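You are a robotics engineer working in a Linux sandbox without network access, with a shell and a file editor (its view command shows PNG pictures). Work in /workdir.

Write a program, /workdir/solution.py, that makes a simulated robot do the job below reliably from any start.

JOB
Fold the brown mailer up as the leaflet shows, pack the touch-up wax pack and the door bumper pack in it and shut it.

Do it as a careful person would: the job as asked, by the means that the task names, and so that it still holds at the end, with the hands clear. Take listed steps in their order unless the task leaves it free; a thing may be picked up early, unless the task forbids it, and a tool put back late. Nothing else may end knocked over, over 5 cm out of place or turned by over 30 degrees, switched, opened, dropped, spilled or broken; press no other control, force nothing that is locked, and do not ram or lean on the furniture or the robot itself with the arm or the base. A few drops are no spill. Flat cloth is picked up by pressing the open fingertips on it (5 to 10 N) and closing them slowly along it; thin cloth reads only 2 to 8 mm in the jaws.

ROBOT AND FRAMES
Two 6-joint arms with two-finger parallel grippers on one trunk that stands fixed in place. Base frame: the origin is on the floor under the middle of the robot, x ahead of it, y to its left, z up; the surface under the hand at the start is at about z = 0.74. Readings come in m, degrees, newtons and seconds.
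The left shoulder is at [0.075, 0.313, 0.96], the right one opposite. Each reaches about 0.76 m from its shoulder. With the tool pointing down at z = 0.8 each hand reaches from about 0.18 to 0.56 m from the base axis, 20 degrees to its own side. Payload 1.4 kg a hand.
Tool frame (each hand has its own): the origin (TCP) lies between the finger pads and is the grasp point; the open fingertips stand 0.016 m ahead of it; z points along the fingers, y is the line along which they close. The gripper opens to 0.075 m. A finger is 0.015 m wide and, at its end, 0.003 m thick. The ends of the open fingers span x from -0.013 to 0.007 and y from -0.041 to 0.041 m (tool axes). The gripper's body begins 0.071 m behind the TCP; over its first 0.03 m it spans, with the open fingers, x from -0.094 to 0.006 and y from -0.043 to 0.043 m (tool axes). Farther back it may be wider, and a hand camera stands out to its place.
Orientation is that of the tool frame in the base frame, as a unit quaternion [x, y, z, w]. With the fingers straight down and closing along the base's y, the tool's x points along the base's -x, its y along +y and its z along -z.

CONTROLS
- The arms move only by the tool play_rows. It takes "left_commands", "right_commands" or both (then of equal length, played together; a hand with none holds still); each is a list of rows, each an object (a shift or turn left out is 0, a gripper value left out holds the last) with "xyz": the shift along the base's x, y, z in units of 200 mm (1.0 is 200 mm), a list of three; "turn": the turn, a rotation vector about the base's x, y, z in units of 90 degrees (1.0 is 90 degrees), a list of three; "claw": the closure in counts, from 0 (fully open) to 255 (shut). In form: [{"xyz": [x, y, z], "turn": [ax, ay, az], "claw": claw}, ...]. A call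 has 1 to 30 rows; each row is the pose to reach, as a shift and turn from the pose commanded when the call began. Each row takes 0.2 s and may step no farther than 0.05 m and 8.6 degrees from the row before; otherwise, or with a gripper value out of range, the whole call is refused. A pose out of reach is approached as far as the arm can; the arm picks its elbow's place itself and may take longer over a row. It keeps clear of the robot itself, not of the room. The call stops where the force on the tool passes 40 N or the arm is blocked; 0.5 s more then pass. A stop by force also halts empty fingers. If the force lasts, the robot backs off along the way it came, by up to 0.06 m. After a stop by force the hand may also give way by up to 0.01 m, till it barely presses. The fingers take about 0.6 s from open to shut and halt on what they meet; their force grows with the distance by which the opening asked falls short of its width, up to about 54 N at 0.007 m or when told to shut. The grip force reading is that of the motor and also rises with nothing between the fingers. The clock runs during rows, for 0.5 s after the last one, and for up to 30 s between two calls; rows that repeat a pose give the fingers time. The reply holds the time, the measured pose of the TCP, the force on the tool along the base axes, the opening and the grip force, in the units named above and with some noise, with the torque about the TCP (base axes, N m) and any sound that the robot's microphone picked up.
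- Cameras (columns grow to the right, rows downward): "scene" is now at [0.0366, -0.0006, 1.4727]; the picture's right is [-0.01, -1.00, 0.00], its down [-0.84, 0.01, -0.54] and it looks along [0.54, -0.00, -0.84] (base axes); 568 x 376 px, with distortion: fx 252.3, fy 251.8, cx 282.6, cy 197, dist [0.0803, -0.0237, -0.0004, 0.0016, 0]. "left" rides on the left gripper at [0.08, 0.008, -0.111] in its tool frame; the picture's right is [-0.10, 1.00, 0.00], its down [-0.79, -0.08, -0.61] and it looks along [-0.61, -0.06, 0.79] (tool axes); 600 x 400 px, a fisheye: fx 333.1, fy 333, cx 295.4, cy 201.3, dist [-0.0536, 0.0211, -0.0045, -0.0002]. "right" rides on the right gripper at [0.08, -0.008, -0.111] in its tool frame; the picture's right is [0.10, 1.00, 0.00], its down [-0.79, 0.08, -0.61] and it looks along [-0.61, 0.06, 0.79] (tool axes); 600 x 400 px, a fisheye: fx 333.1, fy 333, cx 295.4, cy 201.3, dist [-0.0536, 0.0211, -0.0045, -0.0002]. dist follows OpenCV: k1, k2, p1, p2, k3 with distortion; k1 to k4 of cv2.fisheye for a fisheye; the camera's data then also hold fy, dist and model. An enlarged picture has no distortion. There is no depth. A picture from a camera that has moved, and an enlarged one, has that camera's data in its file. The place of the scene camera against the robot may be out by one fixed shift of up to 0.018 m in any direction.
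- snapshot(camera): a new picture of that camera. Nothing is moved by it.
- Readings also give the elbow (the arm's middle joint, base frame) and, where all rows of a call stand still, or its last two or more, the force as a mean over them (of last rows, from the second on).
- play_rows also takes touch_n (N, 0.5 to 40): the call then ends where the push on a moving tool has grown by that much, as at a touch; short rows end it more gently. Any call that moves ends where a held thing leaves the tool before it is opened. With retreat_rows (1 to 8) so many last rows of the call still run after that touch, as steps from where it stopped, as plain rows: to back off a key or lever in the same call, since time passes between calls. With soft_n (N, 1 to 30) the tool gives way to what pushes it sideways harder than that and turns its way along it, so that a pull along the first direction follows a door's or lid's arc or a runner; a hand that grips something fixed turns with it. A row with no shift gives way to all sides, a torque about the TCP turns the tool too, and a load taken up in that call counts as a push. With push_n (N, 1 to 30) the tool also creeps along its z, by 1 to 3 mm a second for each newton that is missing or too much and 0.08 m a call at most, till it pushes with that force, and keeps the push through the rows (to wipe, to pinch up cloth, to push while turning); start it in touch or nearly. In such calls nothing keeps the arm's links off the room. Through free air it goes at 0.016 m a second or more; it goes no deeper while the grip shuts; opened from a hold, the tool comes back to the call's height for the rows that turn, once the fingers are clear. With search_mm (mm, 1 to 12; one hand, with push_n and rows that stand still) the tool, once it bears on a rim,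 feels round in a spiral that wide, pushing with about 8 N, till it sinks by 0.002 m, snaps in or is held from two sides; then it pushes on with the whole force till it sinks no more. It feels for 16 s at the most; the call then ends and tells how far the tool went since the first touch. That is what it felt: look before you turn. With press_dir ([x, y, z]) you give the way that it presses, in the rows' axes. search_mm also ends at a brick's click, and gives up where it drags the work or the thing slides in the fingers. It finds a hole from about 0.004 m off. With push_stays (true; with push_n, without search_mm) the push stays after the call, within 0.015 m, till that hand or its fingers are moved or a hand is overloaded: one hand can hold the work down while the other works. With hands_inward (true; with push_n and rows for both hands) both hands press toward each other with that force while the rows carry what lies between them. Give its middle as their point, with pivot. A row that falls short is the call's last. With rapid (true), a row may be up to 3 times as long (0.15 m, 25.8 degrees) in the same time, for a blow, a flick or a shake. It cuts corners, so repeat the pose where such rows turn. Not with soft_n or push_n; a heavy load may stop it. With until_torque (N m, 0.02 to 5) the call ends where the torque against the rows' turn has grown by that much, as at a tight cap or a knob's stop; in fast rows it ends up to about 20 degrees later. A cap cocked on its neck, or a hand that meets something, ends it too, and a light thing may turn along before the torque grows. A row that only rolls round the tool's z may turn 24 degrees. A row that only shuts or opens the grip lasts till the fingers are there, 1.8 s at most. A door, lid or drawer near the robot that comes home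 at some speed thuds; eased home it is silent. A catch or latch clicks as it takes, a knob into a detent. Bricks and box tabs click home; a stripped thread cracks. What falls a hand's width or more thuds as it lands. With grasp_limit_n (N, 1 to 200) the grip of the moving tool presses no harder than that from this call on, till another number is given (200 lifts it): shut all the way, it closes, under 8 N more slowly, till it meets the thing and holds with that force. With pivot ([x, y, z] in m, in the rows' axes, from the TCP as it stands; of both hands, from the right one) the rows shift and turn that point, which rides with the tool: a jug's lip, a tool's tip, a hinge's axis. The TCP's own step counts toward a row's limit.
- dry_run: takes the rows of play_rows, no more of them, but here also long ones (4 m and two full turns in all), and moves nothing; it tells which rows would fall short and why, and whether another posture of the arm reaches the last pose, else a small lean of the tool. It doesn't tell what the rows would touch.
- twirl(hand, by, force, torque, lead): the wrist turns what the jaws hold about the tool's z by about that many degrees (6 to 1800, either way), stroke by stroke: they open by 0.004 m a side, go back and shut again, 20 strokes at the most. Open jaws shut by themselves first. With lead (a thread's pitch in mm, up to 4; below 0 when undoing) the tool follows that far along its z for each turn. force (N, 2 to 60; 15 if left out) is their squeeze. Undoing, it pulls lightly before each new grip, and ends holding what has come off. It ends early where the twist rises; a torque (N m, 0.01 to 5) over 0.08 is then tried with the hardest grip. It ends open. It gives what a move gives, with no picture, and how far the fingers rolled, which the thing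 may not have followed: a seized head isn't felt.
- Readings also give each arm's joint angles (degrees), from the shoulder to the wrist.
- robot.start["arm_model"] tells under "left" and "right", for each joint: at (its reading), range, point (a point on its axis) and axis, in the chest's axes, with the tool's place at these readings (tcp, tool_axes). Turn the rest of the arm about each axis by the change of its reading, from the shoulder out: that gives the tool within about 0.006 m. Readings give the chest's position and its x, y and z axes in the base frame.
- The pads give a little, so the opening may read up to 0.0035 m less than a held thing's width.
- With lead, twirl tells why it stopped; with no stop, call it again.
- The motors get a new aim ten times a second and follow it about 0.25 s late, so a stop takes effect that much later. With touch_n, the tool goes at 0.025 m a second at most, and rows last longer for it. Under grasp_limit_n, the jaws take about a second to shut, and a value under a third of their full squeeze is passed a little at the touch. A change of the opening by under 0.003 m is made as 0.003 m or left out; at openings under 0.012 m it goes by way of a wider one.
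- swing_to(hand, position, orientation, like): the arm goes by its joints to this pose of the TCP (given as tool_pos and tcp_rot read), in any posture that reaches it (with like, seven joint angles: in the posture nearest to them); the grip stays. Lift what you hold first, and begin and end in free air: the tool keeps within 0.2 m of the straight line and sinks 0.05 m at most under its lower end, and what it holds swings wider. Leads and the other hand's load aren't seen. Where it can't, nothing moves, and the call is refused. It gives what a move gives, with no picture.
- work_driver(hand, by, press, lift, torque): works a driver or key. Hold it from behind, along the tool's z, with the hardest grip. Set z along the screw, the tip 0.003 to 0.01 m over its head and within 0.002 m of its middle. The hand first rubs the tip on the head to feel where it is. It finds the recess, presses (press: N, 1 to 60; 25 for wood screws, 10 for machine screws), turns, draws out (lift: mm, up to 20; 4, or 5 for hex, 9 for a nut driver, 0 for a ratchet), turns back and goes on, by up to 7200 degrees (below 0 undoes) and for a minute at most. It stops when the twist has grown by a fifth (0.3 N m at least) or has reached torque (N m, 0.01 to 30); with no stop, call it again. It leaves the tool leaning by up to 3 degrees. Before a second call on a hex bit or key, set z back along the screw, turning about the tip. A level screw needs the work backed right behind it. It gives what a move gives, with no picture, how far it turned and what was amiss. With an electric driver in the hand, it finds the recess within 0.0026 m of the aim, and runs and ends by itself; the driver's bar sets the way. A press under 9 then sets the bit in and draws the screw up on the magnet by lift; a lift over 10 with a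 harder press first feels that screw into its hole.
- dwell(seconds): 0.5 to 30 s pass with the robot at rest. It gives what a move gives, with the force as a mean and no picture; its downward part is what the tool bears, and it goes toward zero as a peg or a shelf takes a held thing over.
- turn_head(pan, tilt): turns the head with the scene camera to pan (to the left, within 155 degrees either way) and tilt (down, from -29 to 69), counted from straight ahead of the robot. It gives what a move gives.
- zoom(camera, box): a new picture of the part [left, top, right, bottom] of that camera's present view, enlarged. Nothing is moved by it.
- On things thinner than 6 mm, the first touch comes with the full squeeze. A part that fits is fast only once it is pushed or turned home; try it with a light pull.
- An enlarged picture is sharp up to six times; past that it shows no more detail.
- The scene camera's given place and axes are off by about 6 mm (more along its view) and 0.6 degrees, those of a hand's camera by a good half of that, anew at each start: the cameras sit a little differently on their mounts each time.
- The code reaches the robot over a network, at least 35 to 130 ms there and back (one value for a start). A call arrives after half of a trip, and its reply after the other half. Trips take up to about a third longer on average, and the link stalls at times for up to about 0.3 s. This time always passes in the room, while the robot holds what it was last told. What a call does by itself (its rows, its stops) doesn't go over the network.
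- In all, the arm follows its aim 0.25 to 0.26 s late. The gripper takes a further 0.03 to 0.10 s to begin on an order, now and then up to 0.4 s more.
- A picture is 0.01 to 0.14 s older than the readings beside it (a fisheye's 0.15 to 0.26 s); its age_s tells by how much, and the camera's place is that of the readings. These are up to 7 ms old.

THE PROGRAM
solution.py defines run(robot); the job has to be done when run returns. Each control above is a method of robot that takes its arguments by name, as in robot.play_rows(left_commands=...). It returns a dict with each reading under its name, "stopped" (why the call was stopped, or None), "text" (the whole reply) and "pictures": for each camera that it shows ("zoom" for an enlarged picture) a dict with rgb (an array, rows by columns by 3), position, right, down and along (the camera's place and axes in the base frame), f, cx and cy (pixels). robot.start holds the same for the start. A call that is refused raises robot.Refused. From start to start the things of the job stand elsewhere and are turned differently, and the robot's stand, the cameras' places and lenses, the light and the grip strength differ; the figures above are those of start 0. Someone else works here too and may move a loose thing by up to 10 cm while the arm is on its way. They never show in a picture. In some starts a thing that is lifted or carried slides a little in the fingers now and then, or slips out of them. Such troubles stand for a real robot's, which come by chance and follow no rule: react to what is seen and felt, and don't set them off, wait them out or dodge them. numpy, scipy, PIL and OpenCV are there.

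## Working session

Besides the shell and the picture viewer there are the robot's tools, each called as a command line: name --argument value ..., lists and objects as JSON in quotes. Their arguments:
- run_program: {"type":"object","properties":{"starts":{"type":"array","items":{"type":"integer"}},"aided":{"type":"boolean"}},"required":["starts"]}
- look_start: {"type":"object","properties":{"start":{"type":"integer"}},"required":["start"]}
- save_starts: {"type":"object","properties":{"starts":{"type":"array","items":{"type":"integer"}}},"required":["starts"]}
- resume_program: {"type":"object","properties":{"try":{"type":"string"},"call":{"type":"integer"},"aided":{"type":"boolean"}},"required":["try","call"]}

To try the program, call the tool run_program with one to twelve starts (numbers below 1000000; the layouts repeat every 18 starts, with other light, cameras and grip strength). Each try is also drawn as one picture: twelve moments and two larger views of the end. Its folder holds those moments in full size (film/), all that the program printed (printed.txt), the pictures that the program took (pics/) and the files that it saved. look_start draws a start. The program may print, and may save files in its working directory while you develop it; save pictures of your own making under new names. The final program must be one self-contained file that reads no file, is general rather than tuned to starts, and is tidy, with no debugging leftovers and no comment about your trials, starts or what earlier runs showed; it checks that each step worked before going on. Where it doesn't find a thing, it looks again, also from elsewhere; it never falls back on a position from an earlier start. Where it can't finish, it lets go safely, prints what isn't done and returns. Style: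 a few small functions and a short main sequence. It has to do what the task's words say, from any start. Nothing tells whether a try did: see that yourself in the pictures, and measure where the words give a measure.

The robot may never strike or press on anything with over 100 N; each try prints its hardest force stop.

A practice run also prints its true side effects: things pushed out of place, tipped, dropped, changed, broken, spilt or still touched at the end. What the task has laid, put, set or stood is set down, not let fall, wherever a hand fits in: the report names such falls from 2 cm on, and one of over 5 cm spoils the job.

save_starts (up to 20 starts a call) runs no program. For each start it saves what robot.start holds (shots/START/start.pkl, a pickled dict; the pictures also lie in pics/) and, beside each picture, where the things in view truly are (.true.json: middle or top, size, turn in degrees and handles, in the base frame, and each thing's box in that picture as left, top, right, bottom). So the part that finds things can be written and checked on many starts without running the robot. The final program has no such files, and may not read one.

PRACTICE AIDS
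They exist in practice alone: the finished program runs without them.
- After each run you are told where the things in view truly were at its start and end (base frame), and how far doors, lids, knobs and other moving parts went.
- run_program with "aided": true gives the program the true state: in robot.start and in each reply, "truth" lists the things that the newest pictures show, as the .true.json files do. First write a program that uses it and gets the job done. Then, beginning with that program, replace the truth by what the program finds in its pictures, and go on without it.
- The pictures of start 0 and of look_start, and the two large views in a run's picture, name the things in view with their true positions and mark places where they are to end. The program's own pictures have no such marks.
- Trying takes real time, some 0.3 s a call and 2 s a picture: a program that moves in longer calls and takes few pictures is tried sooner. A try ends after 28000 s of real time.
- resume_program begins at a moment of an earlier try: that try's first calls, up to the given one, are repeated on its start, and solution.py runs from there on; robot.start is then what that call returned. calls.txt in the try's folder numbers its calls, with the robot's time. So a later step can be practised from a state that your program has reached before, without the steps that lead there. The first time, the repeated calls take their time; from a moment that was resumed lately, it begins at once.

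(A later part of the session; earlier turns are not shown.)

View /workdir/tmp/a.png

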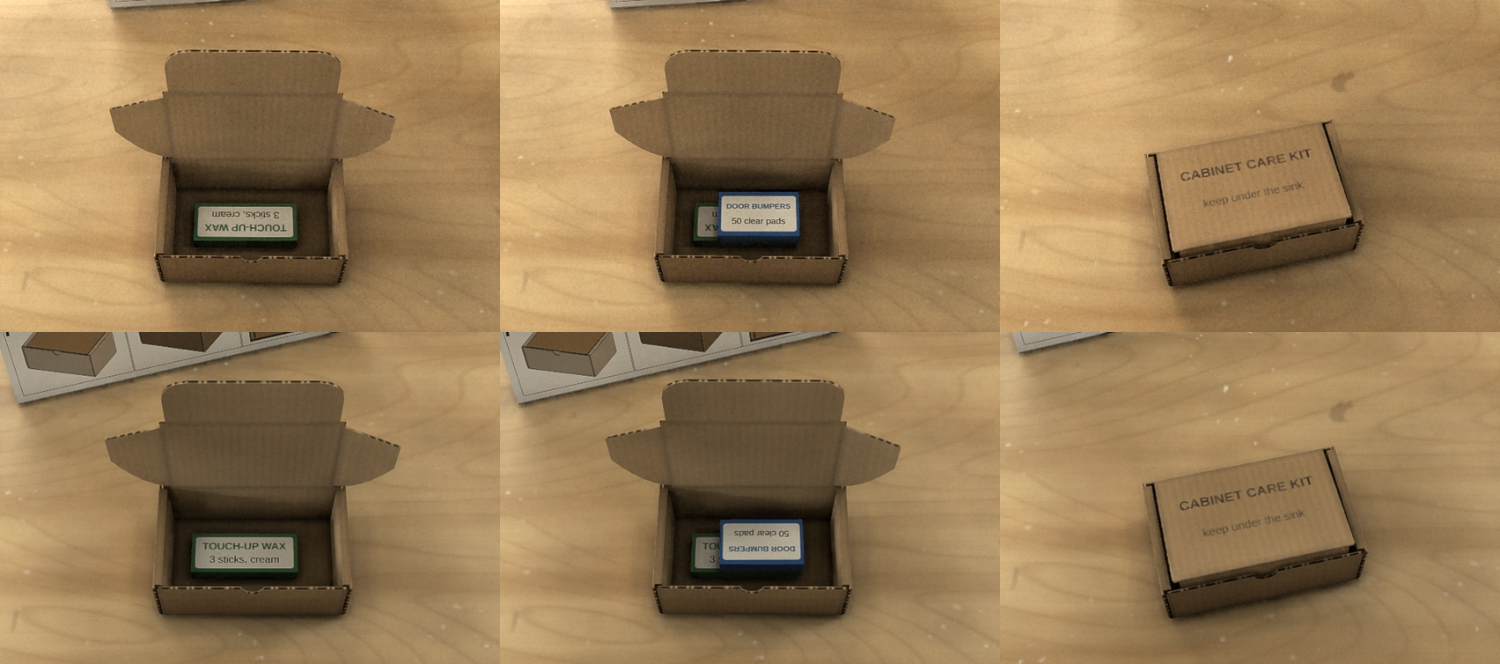

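```bash
cd /workdir && ls && wc -l src/*.py && cat mk.sh sm.sh x.py && cat src/h_shut.py
```

```text
__pycache__
chk.py
cl.sh
core.py
d1.py
d2.py
d3.py
d4.py
e.py
fake.py
fitj.py
forces.py
l.sh
lib.py
log.txt
mk.sh
old
ov.py
pics
pl.sh
rl.sh
runs
shots
sm.sh
solution.py
src
start0
sv.py
t.py
t1.py
t10.py
t2.py
t3.py
t4.py
t5.py
t6.py
t7.py
t8.py
t9.py
t_a.py
t_b.py
t_c.py
t_cal.py
t_cal2.py
t_cal3.py
t_cal4.py
t_d.py
t_e.py
t_f.py
t_g.py
t_h.py
t_i.py
t_j.py
t_k.py
t_l.py
t_m.py
t_n.py
t_p.py
t_q.py
t_r.py
t_s.py
tmp
tools.py
v.py
vis.py
x.py
x_whole.py
xc.py
  161 src/a_model.py
  153 src/b_sight.py
  210 src/c_arm.py
  286 src/d_calib.py
   70 src/dev.py
  149 src/e_steps.py
  197 src/f_fold.py
  171 src/g_pack.py
  100 src/h_shut.py
  136 src/i_main.py
 1633 total
#!/bin/bash
# ./mk.sh [checkpoint files or NNN_K:CALL]
cd /workdir; cat src/[a-i]_*.py > core.py
{ cat core.py src/dev.py xc.py x.py; echo "CHECKPOINTS=["
for a in "$@"; do f=$a; if [[ $a == *:* ]]; then r=${a%%:*}; f=$(ls runs/${r%%_*}_start${r##*_}/ck_$(printf %03d ${a##*:})_*.pkl | head -1); fi; echo "'$(base64 -w0 $f)',"; done; echo "]"; } > solution.py
python3 -m py_compile solution.py
#!/bin/bash
# ./sm.sh NNN: one line per start: repeated actions, troubles, outcome
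for r in $(ls -d runs/$1_*); do echo "## ${r#runs/}: $(grep -E "^==|TROUBLE|GAVE|DONE|Error|passed its|blocked" $r/log.txt | sed -E 's/== //; s/\(the readings.*//; s/; the commanded.*//; s/a move was cut short.*//; s/play_rows stopped in row//; s/the force on the tool passed its limit at//; s/_(front_wall|back_wall|box|side|pack|lid)//' | tr '\n' ' ' | cut -c1-${W:-800})"; done
STOP='none'; PEEK={}; FINE=('F','B','rt','ri','ro','lt','li','lo')
experiment=whole


# ---------------------------------------------------------------- shutting the box

def carry_box(rig, target):
    """Pinches the front wall and slides the box to the target x, y and yaw."""
    def grip(jaws=0):
        return rig.goal(on_flap(rig, "front wall", 90, 42, -22), posture(rig.right, 38, 0, 0, 90), jaws=jaws)
    start, route = rig.shape, []
    enter(rig, rig.right, grip(32))
    rig.move({rig.right: [grip()] * 6}, grasp_limit_n=30)
    for part in np.linspace(0, 1, 5):
        rig.shape = {**start, **{name: start[name] + part * (target[name] - start[name]) for name in target}}
        route.append(grip())
    rig.move({rig.right: route}, 8)
    let_go(rig, rig.right)


def tuck_grip(rig, arm, angle, force=(0, 0, 0), jaws=0):
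    """A goal with the fingers on either side of the tuck flap, bent to an angle."""
    axes = spin(0, -angle - rig.shape["lid"], 0) @ posture(arm, 50, 0, 0, 90)
    return rig.goal(on_flap(rig, "tuck flap", angle, 30, arm.sign * 24), axes, force, jaws)


def hold_tuck(rig, arm, press):
    angle = rig.shape["tuck flap"]
    enter(rig, arm, tuck_grip(rig, arm, angle, jaws=45), 70)
    rig.move({arm: [tuck_grip(rig, arm, angle)] * 6}, grasp_limit_n=30)
    rig.move({arm: [tuck_grip(rig, arm, angle, -press * UP)]}, 8)


def fold_wing(rig, arm):
    hold_tuck(rig, rig.other(arm), 7)
    swing_flap(rig, arm, f"{arm.side} lid wing", 185, lambda _: posture(arm, 55, 0, 10, 110), 4)
    let_go(rig, rig.other(arm))


def back_box(rig):
    """Puts the left fingertips behind the back wall; returns a function that braces them against the other hand's goals."""
    backing = rig.goal((63, 2, 46), posture(rig.left, 58, 0, -26, 10))
    rig.move({rig.left: [backing._replace(tip=backing.tip + (-20, 150, 90))]})
    rig.move({rig.left: [backing._replace(tip=backing.tip + (9, 0, 0)), backing]}, 12)
    return lambda goals: {rig.right: goals, rig.left: [backing._replace(force=-0.5 * goal.force * (1, 1, 0)) for goal in goals]}


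def fold_tuck(rig):
    """Twists the tuck flap forward on the upright lid, while the other hand backs the box."""
    def twisted(angle, force):
        return tuck_grip(rig, rig.right, angle, (force * sin(angle), 0, -force))
    braced = back_box(rig)
    hold_tuck(rig, rig.right, 2)
    rig.shape["lid"] = 0
    rig.move(braced([twisted(angle, 2.5) for angle in np.linspace(rig.shape["tuck flap"], 80, 7)]), 8)
    rig.call("dwell", seconds=8)
    rig.move(braced([twisted(62, 1.2), twisted(48, 0)]), 8)
    let_go(rig, rig.right)
    draw_back(rig, rig.left)


def corner_goal(rig, point, toward, pitch, jaws, lid, along, across):
    """A goal that puts one open finger of the right hand at a point and pushes along the lid and across it."""
    axes = spin(0, -pitch, 0) @ posture(rig.right, 42 - pitch / 2, 0, 0, 90)
    force = spin(0, -lid, 0) @ (-across, 0, -along)
    return pad_goal(rig, point + spin(0, -pitch, 0) @ (0, 0, 3.5), axes, (toward, 0, 0), force, jaws)


def astride(rig, lid, tuck, along=0, across=0, gap=0):
    """A goal with one fingertip on the tuck flap and the other on the lid."""
    rig.shape["lid"] = lid
    front, rear = on_flap(rig, "tuck flap", tuck, 37, 0, 2.5 + gap), on_flap(rig, "lid", lid, 74, 0, 2.5)
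    pitch = max(6, np.degrees(np.arctan2(*(rear - front)[[2, 0]])) - 5)
    return corner_goal(rig, front, 1, pitch, min(64, np.linalg.norm(rear - front)), lid, along, across)


def on_lid(rig, lid, pitch, jaws, along, across):
    return corner_goal(rig, on_flap(rig, "lid", lid, 74, 0, 2.5), -1, pitch, jaws, lid, along, across)


def shut_lid(rig):
    """Takes the corner of lid and tuck flap between the fingers, steers the flap in and presses the lid home."""
    def steer(goals, lead):
        rig.move(braced([goal._replace(tip=goal.tip + lead) for goal in goals]), 12)
        return np.clip(lead + 0.7 * (goals[-1].tip - right.true_pose()[0]), -15, 15)
    left, right = rig.arms
    lid, rest, lead, braced = rig.shape["lid"], rig.shape["tuck flap"], np.zeros(3), back_box(rig)
    pressing = [stage for stage in ((74, 28, 48, 3, 2.4), (77, 14, 54, 0, 3), (84, 10, 56, 0, 3), (92, 10, 56, 0, 7)) if stage[0] > lid - 8]
    if lid < 72:
        enter(rig, right, astride(rig, lid, rest, gap=6), 50)
        stages = (max(lid, 20), rest + 3, 0.5, 0.4), (38, rest + 10, 1.2, 0.5), (46, rest + 22, 2.4, 0.2), (48, 92, 4.6, -0.2)
        lead = steer([astride(rig, *stage) for stage in stages], lead)
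        for stage in (50, 105, 5, 0.4), (53, 111, 5, 1), (59, 112, 5, 1.2), (65, 111, 5, 1.4), (71, 109, 4.5, 1.6):
            lead = steer([astride(rig, *stage)], lead)
    else:
        enter(rig, right, on_lid(rig, lid - 6, 14, 54, 0, 0), 50)
    for stage in pressing:
        lead = 0.6 * lead
        steer([on_lid(rig, *stage)], lead)
    rig.call("dwell", seconds=10)
    rig.move({right: [Goal(right.true_pose()[0] + rise * UP, right.goal.axes) for rise in (3, 60)]}, 8)
    draw_back(rig, left)
```

```bash
cd /workdir && cat src/g_pack.py src/i_main.py
```

```text
# ---------------------------------------------------------------- the packs

Pack = namedtuple("Pack", "name length width green")
Place = namedtuple("Place", "middle yaw misfit")
PACKS = Pack("touch-up wax pack", 110, 45, True), Pack("door bumper pack", 85, 52, False)
PACK_HEIGHT = 18.0


def fit_pack(pack, cells, eye, level):
    """The place at which a pack lying on that level best casts the outline of these cells."""
    ways = np.array([(cos(angle), sin(angle)) for angle in range(0, 360, 10)])
    extents, fits = (cells @ ways.T).max(0), []
    middle = np.array([*(cells.max(0) + cells.min(0)) / 2, TABLE + level + PACK_HEIGHT / 2])
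    box = (np.mgrid[:2, :2, :2].reshape(3, 8).T - 0.5) * (pack.length, pack.width, PACK_HEIGHT)
    for yaw in range(0, 180, 2):
        rays = middle + box @ spin(0, 0, yaw).T - eye
        outline = (eye + rays * (middle[2] - eye[2]) / rays[:, 2:])[:, :2]
        shift, misfit = np.linalg.lstsq(ways, extents - (outline @ ways.T).max(0), rcond=None)[:2]
        fits.append(Place(middle + (*shift, 0), yaw, np.sqrt(misfit[0] / len(ways))))
    return min(fits, key=lambda fit: fit.misfit)


def packs_in(view, pack, worst, level=0):
    """The places where a picture seems to show the pack, known by its colour and size; the likeliest first."""
    colours, shown = top_view(view, level + PACK_HEIGHT / 2)
    red, green, blue = np.moveaxis(colours, -1, 0)
    tinted = shown & (np.maximum(green, blue) - red > 0.2) & ((green > blue) == pack.green)
    count, blobs = cv2.connectedComponents(cv2.dilate(np.uint8(tinted), np.ones((5, 5))))
    patches = [np.argwhere(tinted & (blobs == blob)) * TABLE_CELL + TABLE_CORNER for blob in range(1, count)]
    fits = [fit_pack(pack, cells, view.camera.origin, level) for cells in patches if len(cells) > 60]
    return sorted((fit for fit in fits if fit.misfit < worst), key=lambda fit: fit.misfit)


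def hand_view(rig, arm):
    view = View(rig.call("snapshot", camera=arm.side)["pictures"][arm.side])
    tip, axes = arm.true_pose()
    view.camera = Camera(tip + axes @ arm.mount.origin, axes @ arm.mount.axes)
    return view


def find_pack(rig, pack):
    """Looks for a pack on either half of the table and closely at what may be it; then with the hands' cameras."""
    for sign in 1, -1:
        half = scene_view(rig, [(x, sign * y, TABLE) for x in (230, 700) for y in (-60, 540)], 0)
        for rough in packs_in(half, pack, 40)[:3]:
            for place in packs_in(scene_view(rig, [rough.middle + (0, y, 0) for y in (-130, 130)], 0), pack, 7):
                return place
    for arm in rig.arms:
        for x, y in (300, 330), (400, 430), (470, 300):
            rig.move({arm: [Goal(np.array([x, arm.sign * y, 920.0]), DOWN, jaws=OPEN)]})
            for place in packs_in(hand_view(rig, arm), pack, 15):
                return place
        park(rig, arm)
    raise Trouble(f"the {pack.name} is not to be seen")


def grasp_axes(arm, place):
    """Tool axes that close across a pack, tilted along and across it no more than the reach asks for; and the tilt along it."""
    def effort(tilt, cant, roll):
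        return tilt + 2.2 * cant + 9 * (posture(arm, roll=roll)[:, 1] @ arm.goal.axes[:, 1] < 0)
    ways = product(range(0, 45, 5), (0, 6, 12), (-arm.sign * place.yaw, 180 - arm.sign * place.yaw))
    for tilt, cant, roll in sorted(ways, key=lambda way: effort(*way)):
        along, across, _ = np.sign((place.middle - arm.pivots[1]) @ posture(arm, roll=roll))
        axes = posture(arm, roll=roll) @ spin(0, along * tilt, 0) @ spin(-across * cant, 0, 0)
        if arm.reaches(place.middle, axes):
            return axes, along * tilt
    raise Trouble("a pack lies out of reach")


def wind_to(arm, goal):
    """A route to a goal on which a wide turn of the wrist goes the way round that its stops allow."""
    halfway = (arm.aim + arm.solve(goal.tip, goal.axes, arm.home)) / 2
    return [Goal((arm.goal.tip + goal.tip) / 2, arm.chain(halfway)[1], jaws=goal.jaws), goal]


def nearer_arm(rig, place):
    return rig.left if place.middle[1] > rig.shape["y"] else rig.right


def holds(arm, pack):
    return arm.jaws == 0 and abs(arm.width - pack.width + 1) < 6


def look_closely(rig, arm, pack, place):
    """Brings the open hand over a pack till its camera shows the pack where it is expected; returns that place."""
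    for _ in range(4):
        axes, _ = grasp_axes(arm, place)
        rig.move({arm: wind_to(arm, Goal(place.middle - 75 * axes[:, 2], axes, jaws=OPEN))})
        expected, place = place, next(iter(packs_in(hand_view(rig, arm), pack, 25)), None)
        if not place or np.linalg.norm(place.middle - expected.middle) > 130:
            raise Trouble(f"the {pack.name} is no longer there")
        lined_up = grasp_axes(arm, place)[0][:, 1] @ axes[:, 1] > cos(18)
        if lined_up and place.misfit < 7 and np.linalg.norm(place.middle - expected.middle) < 25:
            return place
    raise Trouble(f"the {pack.name} can't be made out")


def pick_pack(rig, arm, pack, place):
    """Lowers the fingers on either side of a pack till they touch the table, and takes it from a little above."""
    place = look_closely(rig, arm, pack, place)
    axes, arm.tilt = grasp_axes(arm, place)
    cant = abs(axes[2, 1])
    middle = place.middle + cant * OPEN / 2 * UP
    rig.move({arm: [Goal(middle + 30 * UP, axes), Goal(middle, axes)]}, 8)
    if arm.true_pose()[0][2] > middle[2] + 6:
        raise Trouble(f"a finger came down on the {pack.name}")
    rig.move({arm: [Goal(middle - 13 * UP, axes, -3 * UP)]}, 6)
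    rig.move({arm: [Goal(middle * (1, 1, 0) + (arm.true_pose()[0][2] + 6 - 22 * cant) * UP, axes)] * 3}, 8)
    rig.move({arm: [arm.goal._replace(jaws=0)] * 6}, grasp_limit_n=12)
    carry_pack(rig, arm, pack, [arm.goal._replace(tip=arm.goal.tip + 16 * UP)], 10)


def carry_pack(rig, arm, pack, route, pace):
    rig.move({arm: route}, pace)
    if not holds(arm, pack):
        raise Trouble(f"the {pack.name} is not in the fingers")


def release_pack(rig, arm, pack):
    rig.move({arm: [arm.goal._replace(force=0 * UP, jaws=pack.width + 8)] * 4}, grasp_limit_n=200)


def lay_aside(rig, arm, pack):
    """Sets the pack in the hand down on a spot in easy reach and clear of the card."""
    def merit(spot):
        clearance = np.linalg.norm(card - spot, axis=1).min()
        return 100 * arm.reaches(spot, axes) + min(clearance, 90) - 0.2 * np.linalg.norm(spot[:2] - (400, arm.sign * 370))
    card, axes = placed_marks(rig.shape, rig.overview.camera.origin).points, DOWN @ spin(0, arm.tilt, 0)
    spot = max((np.array([x, arm.sign * y, TABLE]) for x in (380, 420, 460) for y in (370, 410, 450)), key=merit)
    carry_pack(rig, arm, pack, [Goal(spot + max(arm.goal.tip[2] - TABLE, 35) * UP, axes)], 15)
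    rig.move({arm: [Goal(spot + 12 * UP, axes), Goal(spot + 4 * UP, axes, -2 * UP)]}, 6)
    release_pack(rig, arm, pack)
    draw_back(rig, arm)


def put_in_box(rig, arm, pack, level):
    """Lowers the pack between the lid and the front wall onto that level."""
    def inside(u, v, height, pitch, press=0, jaws=None):
        return rig.goal((u, arm.sign * v, height), posture(arm, 0, pitch, 0, 90), -press * UP, jaws)
    carry_pack(rig, arm, pack, wind_to(arm, inside(-5, 260, 30, 16)), 20)
    carry_pack(rig, arm, pack, [inside(-5, 200, 100, 16), inside(-5, 8, 100, 16)], 20)
    rig.move({arm: [inside(0, 8, 62, 15), inside(6, 8, level + 28, 12), inside(9, 8, level + 12, 10), inside(9, 8, level + 9, 10, 2)]}, 6)
    release_pack(rig, arm, pack)
    rig.move({arm: [inside(5, 8, level + 35, 12), inside(-3, 8, 100, 16)]}, 8)
    rig.move({arm: [inside(-10, 200, 150, 16)]})


def clear_pack(rig, pack, place):
    arm = nearer_arm(rig, place)
    pick_pack(rig, arm, pack, place)
    lay_aside(rig, arm, pack)


def stow_pack(rig, pack, level):
    """Puts a pack in the box, or, if it lies too far off for an upright grasp, nearer by."""
    place = find_pack(rig, pack)
    arm = nearer_arm(rig, place)
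    pick_pack(rig, arm, pack, place)
    if abs(arm.tilt) > 10:
        lay_aside(rig, arm, pack)
    else:
        put_in_box(rig, arm, pack, level)


def lies_in_box(rig, pack, level):
    for place in packs_in(shape_view(rig, [rig.shape], 0), pack, 9, level):
        u, v, _ = (place.middle - on_table(rig.shape, 0 * UP)) @ spin(0, 0, rig.shape["yaw"])
        return abs(u - 8) < 16 and abs(v) < 24
    return False


# ---------------------------------------------------------------- the job

TRIES = 4
Stand = namedtuple("Stand", "x y yaw slack")
FOR_TIPPING = Stand(408, 0, -10, (10, 25, 4.5))
FOR_FRONT_WALL = Stand(413, 0, -4, (11, 25, 9))
FOR_EARS = Stand(402, 0, -3, (14, 25, 6))
FOR_SIDES = Stand(410, 0, -3, (14, 30, 5))
FOR_FLAPS = Stand(384, 0, 0, (12, 25, 6))
FOR_SHUTTING = Stand(363, 10, 13, (12, 20, 4.5))


def back_off(rig):
    """Lets go of whatever the hands hold or press, setting a pack down first; the higher hand makes way for the other."""
    for arm in sorted(rig.arms, key=lambda arm: -arm.true_pose()[0][2]):
        for _ in range(3):
            with suppress(Trouble):
                for pack in PACKS:
                    if holds(arm, pack):
                        draw_back(rig, arm)
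                        lay_aside(rig, arm, pack)
                if arm.true_pose()[0][2] < TABLE + 200 or abs(arm.true_pose()[0][1]) < 300:
                    let_go(rig, arm, opening=OPEN)
                break
        else:
            rig.call("play_rows", **{f"{arm.side}_commands": [{"claw": 0}]})
        if arm.true_pose()[0][2] > TABLE + 75:
            with suppress(Trouble):
                park(rig, arm)


def attempt(rig, action, *arguments):
    """Runs an action, which may use the shape as it likes, and backs off if it fails."""
    before = dict(rig.shape)
    try:
        return action(rig, *arguments)
    except Trouble as trouble:
        print(f"{action.__name__}: {trouble}")
        back_off(rig)
    finally:
        rig.shape = before


def bring_to(rig, stand):
    """Moves the mailer till it is near the x, y and yaw at which the next step is in reach."""
    target = dict(zip(("x", "y", "yaw"), stand))
    for _ in range(2 * TRIES):
        misses = np.array([target[name] - rig.shape[name] for name in target])
        if (abs(misses) < stand.slack).all():
            return
        attempt(rig, carry_box if rig.shape["front wall"] > 60 else slide, target)
        ways = [dict(zip(target, stand[:3] - short * misses)) for short in (0.1, 0.4, 1)]
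        survey(rig, ways, slip=12)
    raise Trouble("the mailer won't be moved into reach")


def fold(rig, action, arms, stand, creases, failures=()):
    """Repeats an action till its creases are seen bent far enough. Each crease has its least and its usual angle."""
    for tries in range(TRIES + 1):
        if all(rig.shape[name] >= least for name, (least, _) in creases.items()):
            return
        if tries < TRIES:
            bring_to(rig, stand)
            certain = attempt(rig, action, *arms)
            if certain:
                survey(rig, [certain])
            else:
                worked = {name: usual for name, (least, usual) in creases.items() if not 0 < least <= rig.shape[name]}
                survey(rig, [worked, *failures, {}], [name for name in worked if name in PANELS])
    raise Trouble(f"folding the {[*creases][0]} did not work")


def clear_table(rig):
    """Moves the packs that lie where the side flaps will be."""
    for pack in PACKS:
        for _ in range(TRIES):
            place = find_pack(rig, pack)
            if abs(place.middle[1]) - (pack.length * abs(sin(place.yaw)) + pack.width * abs(cos(place.yaw))) / 2 > 265:
                break
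            attempt(rig, clear_pack, pack, place)
            survey(rig)


def fold_box(rig):
    lying = placed_marks(rig.shape, rig.overview.camera.origin).points[:, 0]
    near = Stand(np.clip(max(min(lying.max() - 270, 350), lying.min() + 65), 295, 362), 0, 0, (12, 25, 5))
    fold(rig, lift_lid, (), near, {"back wall": (22, 37), "right lid wing": (-9, 30)}, [{"right lid wing": 20}])
    fold(rig, bend_back_wall, (), near, {"back wall": (62, 79), "right lid wing": (-9, 30)})
    fold(rig, crack_front_wall, (), FOR_TIPPING, {"front wall": (17, 25), "back wall": (0, 75), "right lid wing": (-9, 13)})
    fold(rig, bend_front_wall, (), FOR_FRONT_WALL, {"front wall": (68, 83)})
    ears = {arm: {f"{arm.side} {end} ear": (LEAST_EAR, 87) for end in ("front", "back")} for arm in rig.arms}
    for arm in rig.right, rig.left:
        fold(rig, fold_ears, [arm], FOR_EARS, ears[arm])
    for arm in rig.right, rig.left:
        outer, top, inner = side_panels(arm)
        fold(rig, fold_ears, [arm], FOR_EARS, ears[arm])
        fold(rig, raise_side, [arm], FOR_SIDES, {outer: (32, 46), top: (-9, 8)}, [{top: 20}])
        unlatched = [{outer: a, top: b, inner: c, "front wall": 84, "back wall": 84} for a, b, c in ((90, 70, 109), (54, 48, 64), (51, 45, 5))]
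        fold(rig, roll_side, [arm], FOR_SIDES, {f"{arm.side} tabs": (True, False)}, unlatched)


def fill_box(rig):
    for layer, pack in enumerate(PACKS):
        level = CARD + layer * PACK_HEIGHT
        for _ in range(TRIES + 1):
            bring_to(rig, FOR_FLAPS)
            attempt(rig, stow_pack, pack, level)
            survey(rig)
            if lies_in_box(rig, pack, level):
                break
        else:
            raise Trouble(f"the {pack.name} is not in the box")


def shut_box(rig):
    for arm in rig.arms:
        fold(rig, fold_wing, [arm], FOR_FLAPS, {f"{arm.side} lid wing": (85, 90)})
    fold(rig, fold_tuck, (), FOR_SHUTTING, {"tuck flap": (30, 46), "lid": (-20, 2)}, [{"tuck flap": 10, "lid": 30}])
    ajar = [{"lid": lid, "tuck flap": tuck} for lid, tuck in ((70, 103), (50, 64), (35, 64), (20, 64))]
    fold(rig, shut_lid, (), FOR_SHUTTING, {"lid": (84, 90), "tuck flap": (0, 88)}, ajar)


def run(robot):
    rig = Rig(robot)
    try:
        calibrate(rig)
        clear_table(rig)
        fold_box(rig)
        fill_box(rig)
        shut_box(rig)
        print("The mailer is folded, packed and shut.")
    except Trouble as trouble:
        print(f"The job is not done: {trouble}.")
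        back_off(rig)
```

```bash
cd /workdir && mkdir -p old/v115 && cp src/*.py old/v115/ && cat src/dev.py xc.py t_k.py && ls runs/115_start53 && awk '/== fold_wing/{p=1} p' runs/115_start53/log.txt | cut -c1-220 | tail -70
```

```text
# ================================================================ DEV
import pickle, base64, traceback, time
SHORT={'front wall':'F','back wall':'B','left front ear':'lfe','right front ear':'rfe','left back ear':'lbe','right back ear':'rbe','left outer wall':'lo','left wall top':'lt','left inner wall':'li','right outer wall':'ro','right wall top':'rt','right inner wall':'ri','lid':'L','left lid wing':'lw','right lid wing':'rw','tuck flap':'T'}
FINE=()
LOG=open('log.txt','w'); REC=[]; PICS=[]
def fmt(x,n=0):
    if isinstance(x,(np.ndarray,list,tuple)): return ' '.join(fmt(v,n) for v in x)
    if isinstance(x,(float,np.floating)): return '%.*f'%(n,x)
    return str(x)
def log(*a,n=1): print(*[fmt(x,n) for x in a],file=LOG,flush=True)
_call=Rig.call
def call(rig,name,**k):
    r=_call(rig,name,**k); rig.n=getattr(rig,'n',0)+1
    extra=[l for l in r['text'].split('\n') if l.strip() and not l.startswith(('left_','right_','time','chest','head','taken')) and 'joints allow' not in l and 'its own' not in l and 'stops so far' not in l]
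    if r['stopped'] or extra: log(rig.n,name,r['stopped'],str(extra)[-260:])
    if r.get('truth') and r.get('pictures'): rig.truth={t['name']:t for t in r['truth']}
    if name in('play_rows','dwell'):
        rig.last={k:v for k,v in r.items() if k not in('text','truth','pictures')}
        REC.append(dict(n=rig.n,r=rig.last,arms={a.side:dict(q=a.joints,aim=a.aim,drift=a.drift,cmd=tuple(a.command)[:2],goal=tuple(a.goal)) for a in rig.arms if a.side+'_commands' in k}))
    return r
Rig.call=call
def true_shape(rig):
    T=getattr(rig,'truth',{}); m=T.get('brown mailer'); s={k:T['brown mailer '+k]['now'] for k in SHORT if 'brown mailer '+k in T}
    if m: s.update(x=m['centre'][0]*1e3,y=m['centre'][1]*1e3,yaw=(m['yaw']+270)%360-180,tilt=m['tilt'],z=m['centre'][2]*1e3)
    def slope(*names):
        for n in names:
            t=T.get('brown mailer '+n)
            if t and m:
                a=np.array(t['axis'])*(1 if n.startswith('left') else -1)*(-1 if 'front' in n else 1); u=spin(0,0,s['yaw'])@(-1 if 'front' in n else 1,0,0)
                return float(np.degrees(np.arctan2(a[2],a@u)))
    for k,names in ('back wall',('left back ear','right back ear')),('front wall',('left front ear','right front ear')):
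        if k not in s and slope(*names) is not None: s[k]=slope(*names)
    w=slope('left lid wing','right lid wing')
    if 'lid' not in s and w is not None and 'back wall' in s: s['lid']=(w-s['back wall']+90)%360-90
    return s
def tlog(rig,tag=''):
    s=true_shape(rig)
    log(rig.n,tag,'TRUE',[s.get(k,'?') for k in('x','y','yaw')],'tilt %s z %s'%(s['tilt'],s['z']) if s.get('tilt') or s.get('z',0)>742.5 else '',' '.join(('%s=%.1f' if v in FINE else '%s=%.0f')%(v,s[k]) for k,v in SHORT.items() if abs(s.get(k,0))>=1),n=0)
def peek(rig,tag='',at=(0,0,30),half=130):
    c=rig.goal(np.array(at,float),DOWN).tip
    v=scene_view(rig,[c+(0,half,0),c-(0,half,0)],0); tlog(rig,tag); PICS.append((rig.n,tag,dict(rig.shape),true_shape(rig),tuple(v.camera))); return v
def show(rig,arm,tag=''):
    Y=spin(0,0,rig.shape['yaw']); t,R=arm.true_pose()
    log(rig.n,tag,arm.side[0],'tip',fmt(rig.place_of(arm),1),'err',fmt((t-arm.goal.tip)@Y,1),'rot',fmt(turn_between(arm.goal.axes,R)@Y,1),'F',fmt(np.array(rig.last[arm.side+'_force'])@Y),'w',fmt(arm.width,1),'g%.0f'%arm.squeeze)
def follow(rig):
    """take the mailer's pose from the truth, as a change since calibration"""
    s=true_shape(rig); a,b=rig.anchor; d=b['yaw']-a['yaw']; p=spin(0,0,d)@[s['x']-a['x'],s['y']-a['y'],0]
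    rig.shape.update(x=b['x']+p[0],y=b['y']+p[1],yaw=s['yaw']+d)
def save(rig,name):
    d={k:v for k,v in rig.__dict__.items() if k!='robot'}
    o=rig.overview; d['overview']=({k:v for k,v in o.picture.items() if k!='rgb'},o.colours.shape,tuple(o.camera))
    d['arms']=[{**a.__dict__,'mount':tuple(a.mount),'goal':tuple(a.goal),'command':tuple(a.command)} for a in rig.arms]; del d['left'],d['right']
    pickle.dump(d,open('ck_%s.pkl'%name,'wb')); log('==',name)
def load(robot,blob):
    d=pickle.loads(base64.b64decode(blob)); rig=Rig.__new__(Rig); rig.clicks=0; rig.__dict__.update(d); rig.robot=robot; arms=[]
    for s in d['arms']:
        a=Arm.__new__(Arm); a.__dict__.update(s); a.goal=Goal(*s['goal']); a.jaws=s.get('jaws',30); a.adrift=s.get('adrift',True); a.tilt=s.get('tilt',0); a.command=Goal(*s['command']); a.mount=Camera(*s.get('mount',(0,0))); arms.append(a)
    rig.arms=rig.left,rig.right=tuple(arms); p,sh,cam=d['overview']
    rig.overview=View({**p,'rgb':np.zeros(sh,np.uint8)}); rig.overview.camera=Camera(*cam)
    for s in SIDES: rig.shape.setdefault(s+' tabs',rig.shape[s+' inner wall']>95)
    return rig
def run(robot):
    near=sorted((abs(pickle.loads(base64.b64decode(b))['last']['time']-robot.start.get('time',0)),b) for b in CHECKPOINTS)
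    rig=load(robot,near[0][1]) if near and robot.start.get('time',1)>0.5 else Rig(robot)
    if near: log('time gap',near[0][0],'time' in robot.start)
    try: experiment(rig)
    except Exception: log(traceback.format_exc()[-700:])
    pickle.dump((REC,PICS),open('rec.pkl','wb'))
_survey=survey
def diffs(rig):
    s=true_shape(rig); out=''
    if 'x' in s and hasattr(rig,'anchor'):
        keep=dict(rig.shape); follow(rig); t=rig.shape; rig.shape=keep
        out='d(%+.0f %+.0f %+.1f)'%tuple(keep[k]-t[k] for k in('x','y','yaw'))+(' tilt%s'%s['tilt'] if s['tilt']>1 else '')
    for k,v in SHORT.items():
        a,b=rig.shape[k],s.get(k)
        if abs(a)>=1 or abs(b or 0)>=1: out+=' %s=%.0f'%(v,a)+('' if b is None else '/%.0f'%b if abs(a-b)>3 else '.')
    return '%.0f %.0f %.0f '%tuple(rig.shape[k] for k in('x','y','yaw'))+out
_shape_view=shape_view
def shape_view(rig,*a):
    rig.lastview=_shape_view(rig,*a); return rig.lastview
def survey(rig,outcomes=({},),worked=(),slip=7):
    before=dict(rig.shape)
    try: _survey(rig,outcomes,worked,slip)
    finally:
        v=rig.__dict__.pop('lastview',rig.overview)
        log(rig.n,'SV',diffs(rig),'ag %.2f'%np.divide(*agreement(v,rig.shape)))
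        pickle.dump(dict(picture=v.picture,camera=tuple(v.camera),before=before,shape=dict(rig.shape),outcomes=outcomes,worked=list(worked),slip=slip,truth=true_shape(rig)),open('sv_%03d.pkl'%rig.n,'wb'))
_attempt=attempt; NOW=['']
def attempt(rig,action,*arguments):
    name=action.__name__+''.join('_'+(a.side[0] if isinstance(a,Arm) else a.name[0]) for a in arguments if isinstance(a,(Arm,Pack)))
    if action.__name__==STOP: raise SystemExit
    rig.__dict__.pop('lastview',0); save(rig,'%03d_%s'%(rig.n,name)); NOW[0]=action.__name__
    try: return _attempt(rig,action,*arguments)
    finally: NOW[0]=''
_move=Rig.move
def move(rig,routes,*a,**k):
    try: _move(rig,routes,*a,**k)
    finally:
        f=traceback.extract_stack()[-2]
        if NOW[0]:
            for arm in routes:
                if not(f.name=='push_along' and arm is not [*routes][0]): show(rig,arm,'%s:%d'%(f.name,f.lineno))
        if NOW[0] in PEEK and f.name in PEEK[NOW[0]]: peek(rig,f.name,(0,0,60),170)
Rig.move=move
_packs_in=packs_in
def packs_in(view,pack,*a):
    r=_packs_in(view,pack,*a); log('  pack_in',pack.name,[tuple(f) for f in r]); return r
_lies=lies_in_box
def lies_in_box(rig,pack,level):
    r=_lies(rig,pack,level)
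    if r and pack.name not in rig.packed: rig.packed.append(pack.name)
    return r
_print=print
def print(*a,**k):
    _print(*a,**k)
    if 'file' not in k: log('TROUBLE',*a)
def whole(rig):
    global stow_pack,lies_in_box,bring_to
    try:
        if not hasattr(rig,'anchor'):
            calibrate(rig); rig.anchor=(true_shape(rig),dict(rig.shape)); rig.packed=[]; tlog(rig,'cal')
        if not hasattr(rig,'near'): clear_table(rig); rig.near=1
        fold_box(rig)
        if len(rig.packed)<2:
            if rig.packed: stow_pack(rig,PACKS[1],CARD+PACK_HEIGHT)
            else: fill_box(rig)
        if rig.shape['tuck flap']>35: rig.shape.update({'left lid wing':max(86,rig.shape['left lid wing']),'right lid wing':max(86,rig.shape['right lid wing'])})
        shut_box(rig); log('DONE')
    except Trouble as t:
        log('GAVE UP',t); back_off(rig)
    except SystemExit: log('STOPPED')
from t_r import *
import pickle
np.set_printoptions(precision=1,suppress=True,linewidth=220)
def load(f):
    d=pickle.load(open(f,'rb')); v=View(d['picture']); v.camera=Camera(*d['camera']); return d,v
def draw(v,shape,box=None,scale=2):
    im=v.picture['rgb'][...,::-1].copy(); im=cv2.convertScaleAbs(im,alpha=1.6); im=cv2.resize(im,None,fx=scale,fy=scale,interpolation=cv2.INTER_CUBIC)
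    m=placed_marks(shape,v.camera.origin); cols=[(0,255,0),(255,0,0),(0,0,255),(0,255,255),(255,0,255)]
    for p,h,k in zip(m.points,m.halves,m.kinds):
        if k<5:
            a,b=(v.project(np.array([p-h*.8,p+h*.8]))+.5)*scale-.5; cv2.line(im,tuple(map(int,a*16)),tuple(map(int,b*16)),cols[k],1,cv2.LINE_AA,4)
    return im
def crop(v,shape,pt,half=130,scale=2,marks=True):
    c=(v.project(on_table(shape,np.array(pt,float)))*scale).astype(int)
    im=draw(v,shape,scale=scale) if marks else cv2.resize(cv2.convertScaleAbs(v.picture['rgb'][...,::-1].copy(),alpha=1.6),None,fx=scale,fy=scale,interpolation=cv2.INTER_CUBIC)
    im=cv2.copyMakeBorder(im,*[half]*4,cv2.BORDER_CONSTANT); return im[c[1]:c[1]+2*half,c[0]:c[0]+2*half]
if __name__=='__main__':
    d,v0=load('runs/110_start22/sv_242.pkl'); print(v0.colours.shape)
    v=View(pic('runs/109_start22/pics/286_zoom.png')); v.camera=v0.camera
    ims=[]
    for view in v,v0:
        s=fit_shape(view,[{**d['before'],**o} for o in d['outcomes']],7,d['worked']); print({k:round(x) for k,x in s.items() if abs(x)>1})
        for n in d['worked']:
            sc=np.array([agreement(view,{**s,n:a})[0] for a in range(40,112,4)]); print(n,sc-sc.max())
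        ims+=[crop(view,s,(0,90,40),190,marks=False),crop(view,s,(0,90,40),190)]
    cv2.imwrite('tmp/a.png',np.hstack(ims))
calls.txt
ck_056_slide.pkl
ck_062_lift_lid.pkl
ck_087_bend_back_wall.pkl
ck_107_slide.pkl
ck_112_crack_front_wall.pkl
ck_127_slide.pkl
ck_132_bend_front_wall.pkl
ck_155_fold_ears_r.pkl
ck_187_fold_ears_l.pkl
ck_219_raise_side_r.pkl
ck_243_roll_side_r.pkl
ck_273_raise_side_l.pkl
ck_297_roll_side_l.pkl
ck_320_carry_box.pkl
ck_327_stow_pack_t.pkl
ck_345_stow_pack_d.pkl
ck_364_fold_wing_l.pkl
ck_385_fold_wing_r.pkl
ck_405_carry_box.pkl
ck_412_fold_tuck.pkl
ck_425_shut_lid.pkl
film
film.png
log.txt
pics
printed.txt
rec.pkl
solution.py
sv_051.pkl
sv_062.pkl
sv_087.pkl
sv_107.pkl
sv_112.pkl
sv_127.pkl
sv_132.pkl
sv_155.pkl
sv_187.pkl
sv_219.pkl
sv_243.pkl
sv_273.pkl
sv_297.pkl
sv_320.pkl
sv_327.pkl
sv_344.pkl
sv_363.pkl
sv_385.pkl
sv_405.pkl
sv_412.pkl
sv_425.pkl
sv_444.pkl
```

```bash
cd /workdir && cat src/a_model.py
```

```text
"""Folds a flat mailer into a box, packs it and shuts it.

Lengths are in mm, angles in degrees and forces in N. The mailer's own frame has its origin on the table under
the middle of the box floor, u toward the lid, v to the left and h upward.
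"""
import re
from collections import namedtuple
from contextlib import suppress
from copy import copy
from itertools import product

import cv2
import numpy as np
from scipy.ndimage import gaussian_filter1d, maximum_filter1d
from scipy.spatial.transform import Rotation

TABLE = 740.0
CARD = 2.8
SIDES = {"left": 1, "right": -1}
UP = np.array([0, 0, 1.0])


class Trouble(Exception):
    """A step could not be done."""


def unit(vectors):
    vectors = np.asarray(vectors, float)
    return vectors / (np.linalg.norm(vectors, axis=-1, keepdims=True) + 1e-12)


def spin(*vector):
    """The rotation matrix of a rotation vector."""
    return cv2.Rodrigues(np.radians(np.array(vector, float)))[0]


def turn_between(before, after):
    return Rotation.from_matrix(after @ before.T).as_rotvec(degrees=True)


def sin(angle):
    return np.sin(np.radians(angle))


def cos(angle):
    return np.cos(np.radians(angle))


# ---------------------------------------------------------------- the mailer's shape

Panel = namedtuple("Panel", "parent hinge outward outline")
Marks = namedtuple("Marks", "points halves normals kinds")
EDGE, CREASE, SLOT, FLUTES, FOLD, HIDDEN = range(6)


def blank_panels():
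    """The panels of the flat blank, each creased onto its parent."""
    def strip(near, far, half):
        return [(near, -half), (far, -half), (far, half), (near, half)]

    def panel(parent, hinge, outward, outline):
        return Panel(parent, np.array([*hinge, 0.0]), np.array([*outward, 0.0]), np.array(outline, float))

    tuck = [(228.6, 77.3), (263.2, 77.3), (274.2, 74.4), (282.3, 66.3), (285.2, 55.3)]
    ear = np.array([(59.7, 90.2), (59.7, 138.3), (63.7, 142.3), (101.3, 142.3), (115.8, 117.8), (117.3, 90.2)])
    wing = [(122, 82.3), (123.3, 90.8), (129, 102.6), (144.9, 119.5), (167.5, 135.7), (203.5, 135.7), (222, 82.3)]
    panels = {
        "floor": panel(None, (0, 0), (1, 0), strip(-56.6, 56.6, 93.2)),
        "front wall": panel("floor", (-56.6, 0), (-1, 0), strip(-119, -56.6, 90.2)),
        "back wall": panel("floor", (56.6, 0), (1, 0), strip(56.6, 119.3, 90.2)),
        "lid": panel("back wall", (119.3, 0), (1, 0), strip(119.3, 228.6, 82.3)),
        "tuck flap": panel("lid", (228.6, 0), (1, 0), tuck + [(u, -v) for u, v in tuck[::-1]]),
    }
    for side, sign in SIDES.items():
        for name, parent, outline in (
                ("front ear", "front wall", ear * (-1, 1)),
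                ("back ear", "back wall", ear),
                ("lid wing", "lid", wing),
                ("outer wall", "floor", [(-57.8, 93.2), (-57.8, 156.4), (57.8, 156.4), (57.8, 93.2)]),
                ("wall top", f"{side} outer wall", [(-53.8, 156.4), (-53.5, 163.2), (53.5, 163.2), (53.8, 156.4)]),
                ("inner wall", f"{side} wall top", [(-53.5, 163.2), (-50.8, 223.8), (50.8, 223.8), (53.5, 163.2)])):
            outline = np.array(outline) * (1, sign)
            panels[f"{side} {name}"] = panel(parent, (0, outline[0, 1]), (0, sign), outline)
    return panels


PANELS = blank_panels()


def crease_at(name, point):
    """The panel whose crease runs through this point of a panel's outline, if any."""
    for other, (parent, hinge, outward, outline) in PANELS.items():
        if parent and name in (other, parent) and abs((point - hinge[:2]) @ outward[:2]) < 0.1:
            ends = outline[abs((outline - hinge[:2]) @ outward[:2]) < 0.1] @ outward[[1, 0]]
            if ends.min() <= point @ outward[[1, 0]] <= ends.max():
                return other
    return None


def blank_marks():
    """Short straight pieces of the cut edges, creases and slots, and the panel that each lies on."""
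    lines = [("floor", np.array((18, 86.7)) * (u, v), np.array((41, 86.7)) * (u, v), SLOT)
             for u in (1, -1) for v in (1, -1)]
    for name, panel in PANELS.items():
        lines += [(name, a, b, EDGE) for a, b in zip(panel.outline, np.roll(panel.outline, -1, 0))]
    rows = []
    for name, a, b, kind in lines:
        length = np.linalg.norm(b - a)
        count = int(np.ceil(length / 20))
        normal = unit(b - a)[::-1] * (1, -1)
        normal *= np.sign(normal @ (a - PANELS[name].outline.mean(0)))
        for point in a + np.outer(np.arange(count) + 0.5, b - a) / count:
            crease = crease_at(name, point)
            tab = abs(point[1]) > 223 and 12 < abs(point[0]) < 38
            notch = point[0] < -118 and abs(point[1]) < 14
            if crease in (None, name) and not tab and not notch and length > 4:
                rows.append(([*PANELS].index(name), [*point, 0], [*(b - a) / count / 2, 0], [*normal, 0], CREASE if crease else kind))
    owners, *columns = map(np.array, zip(*rows))
    return owners, Marks(*columns)


OWNERS, MARKS = blank_marks()


def panel_frames(shape):
    """Axes and origin of each panel for a shape: the mailer's x, y and yaw and the angles of its creases."""
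    frames = {"floor": (spin(0, 0, shape["yaw"]), np.array([shape["x"], shape["y"], TABLE + CARD / 2]))}
    for name, (parent, hinge, outward, _) in PANELS.items():
        if parent:
            axes, origin = frames[parent]
            folded = axes @ spin(*np.array([outward[1], -outward[0], 0]) * shape[name])
            frames[name] = folded, origin + (axes - folded) @ hinge
    return frames


def hidden_points(frames, points, eye):
    """Which of the points lie behind a panel, seen from the eye."""
    hidden = np.zeros(len(points), bool)
    for name, (axes, origin) in frames.items():
        local, seer, corners = (points - origin) @ axes, (eye - origin) @ axes, PANELS[name].outline
        crossing = local + (seer - local) * local[:, 2:] / (local[:, 2:] - seer[2])
        sides, rays = np.roll(corners, -1, 0) - corners, crossing[:, None, :2] - corners
        turns = sides[:, 0] * rays[..., 1] - sides[:, 1] * rays[..., 0]
        hidden |= (local[:, 2] * np.sign(seer[2]) < -CARD) & ((turns > 0).all(1) | (turns < 0).all(1))
    return hidden


def placed_marks(shape, eye, kinds=None):
    """The marks in the base frame, and what kind of line each one is for the eye, unless that is given."""
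    frames = panel_frames(shape)
    axes, origins = (np.array(column)[OWNERS] for column in zip(*frames.values()))
    points, halves, normals = (np.einsum("nij,nj->ni", axes, column) for column in MARKS[:3])
    points, faces = points + origins, axes[:, :, 2]
    if kinds is None:
        inside = {name: (eye - origin) @ turn[:, 2] > 0 for name, (turn, origin) in frames.items()}
        folds = np.array([CREASE if shape[name] < 25 or inside[name] and inside[panel.parent] else FOLD
                          for name, panel in PANELS.items()])
        head_on = (MARKS.kinds == EDGE) & ((unit(eye - points) * normals).sum(1) > 0.65)
        kinds = np.select([hidden_points(frames, points, eye), MARKS.kinds == CREASE, head_on], [HIDDEN, folds[OWNERS], FLUTES], MARKS.kinds)
    facing = np.select([kinds == FLUTES, kinds == FOLD], [0, -1], np.sign(((eye - points) * faces).sum(1)))
    return Marks(points + (faces * facing[:, None] + 0.7 * normals * (kinds == FOLD)[:, None]) * CARD / 2, halves, normals, kinds)
```

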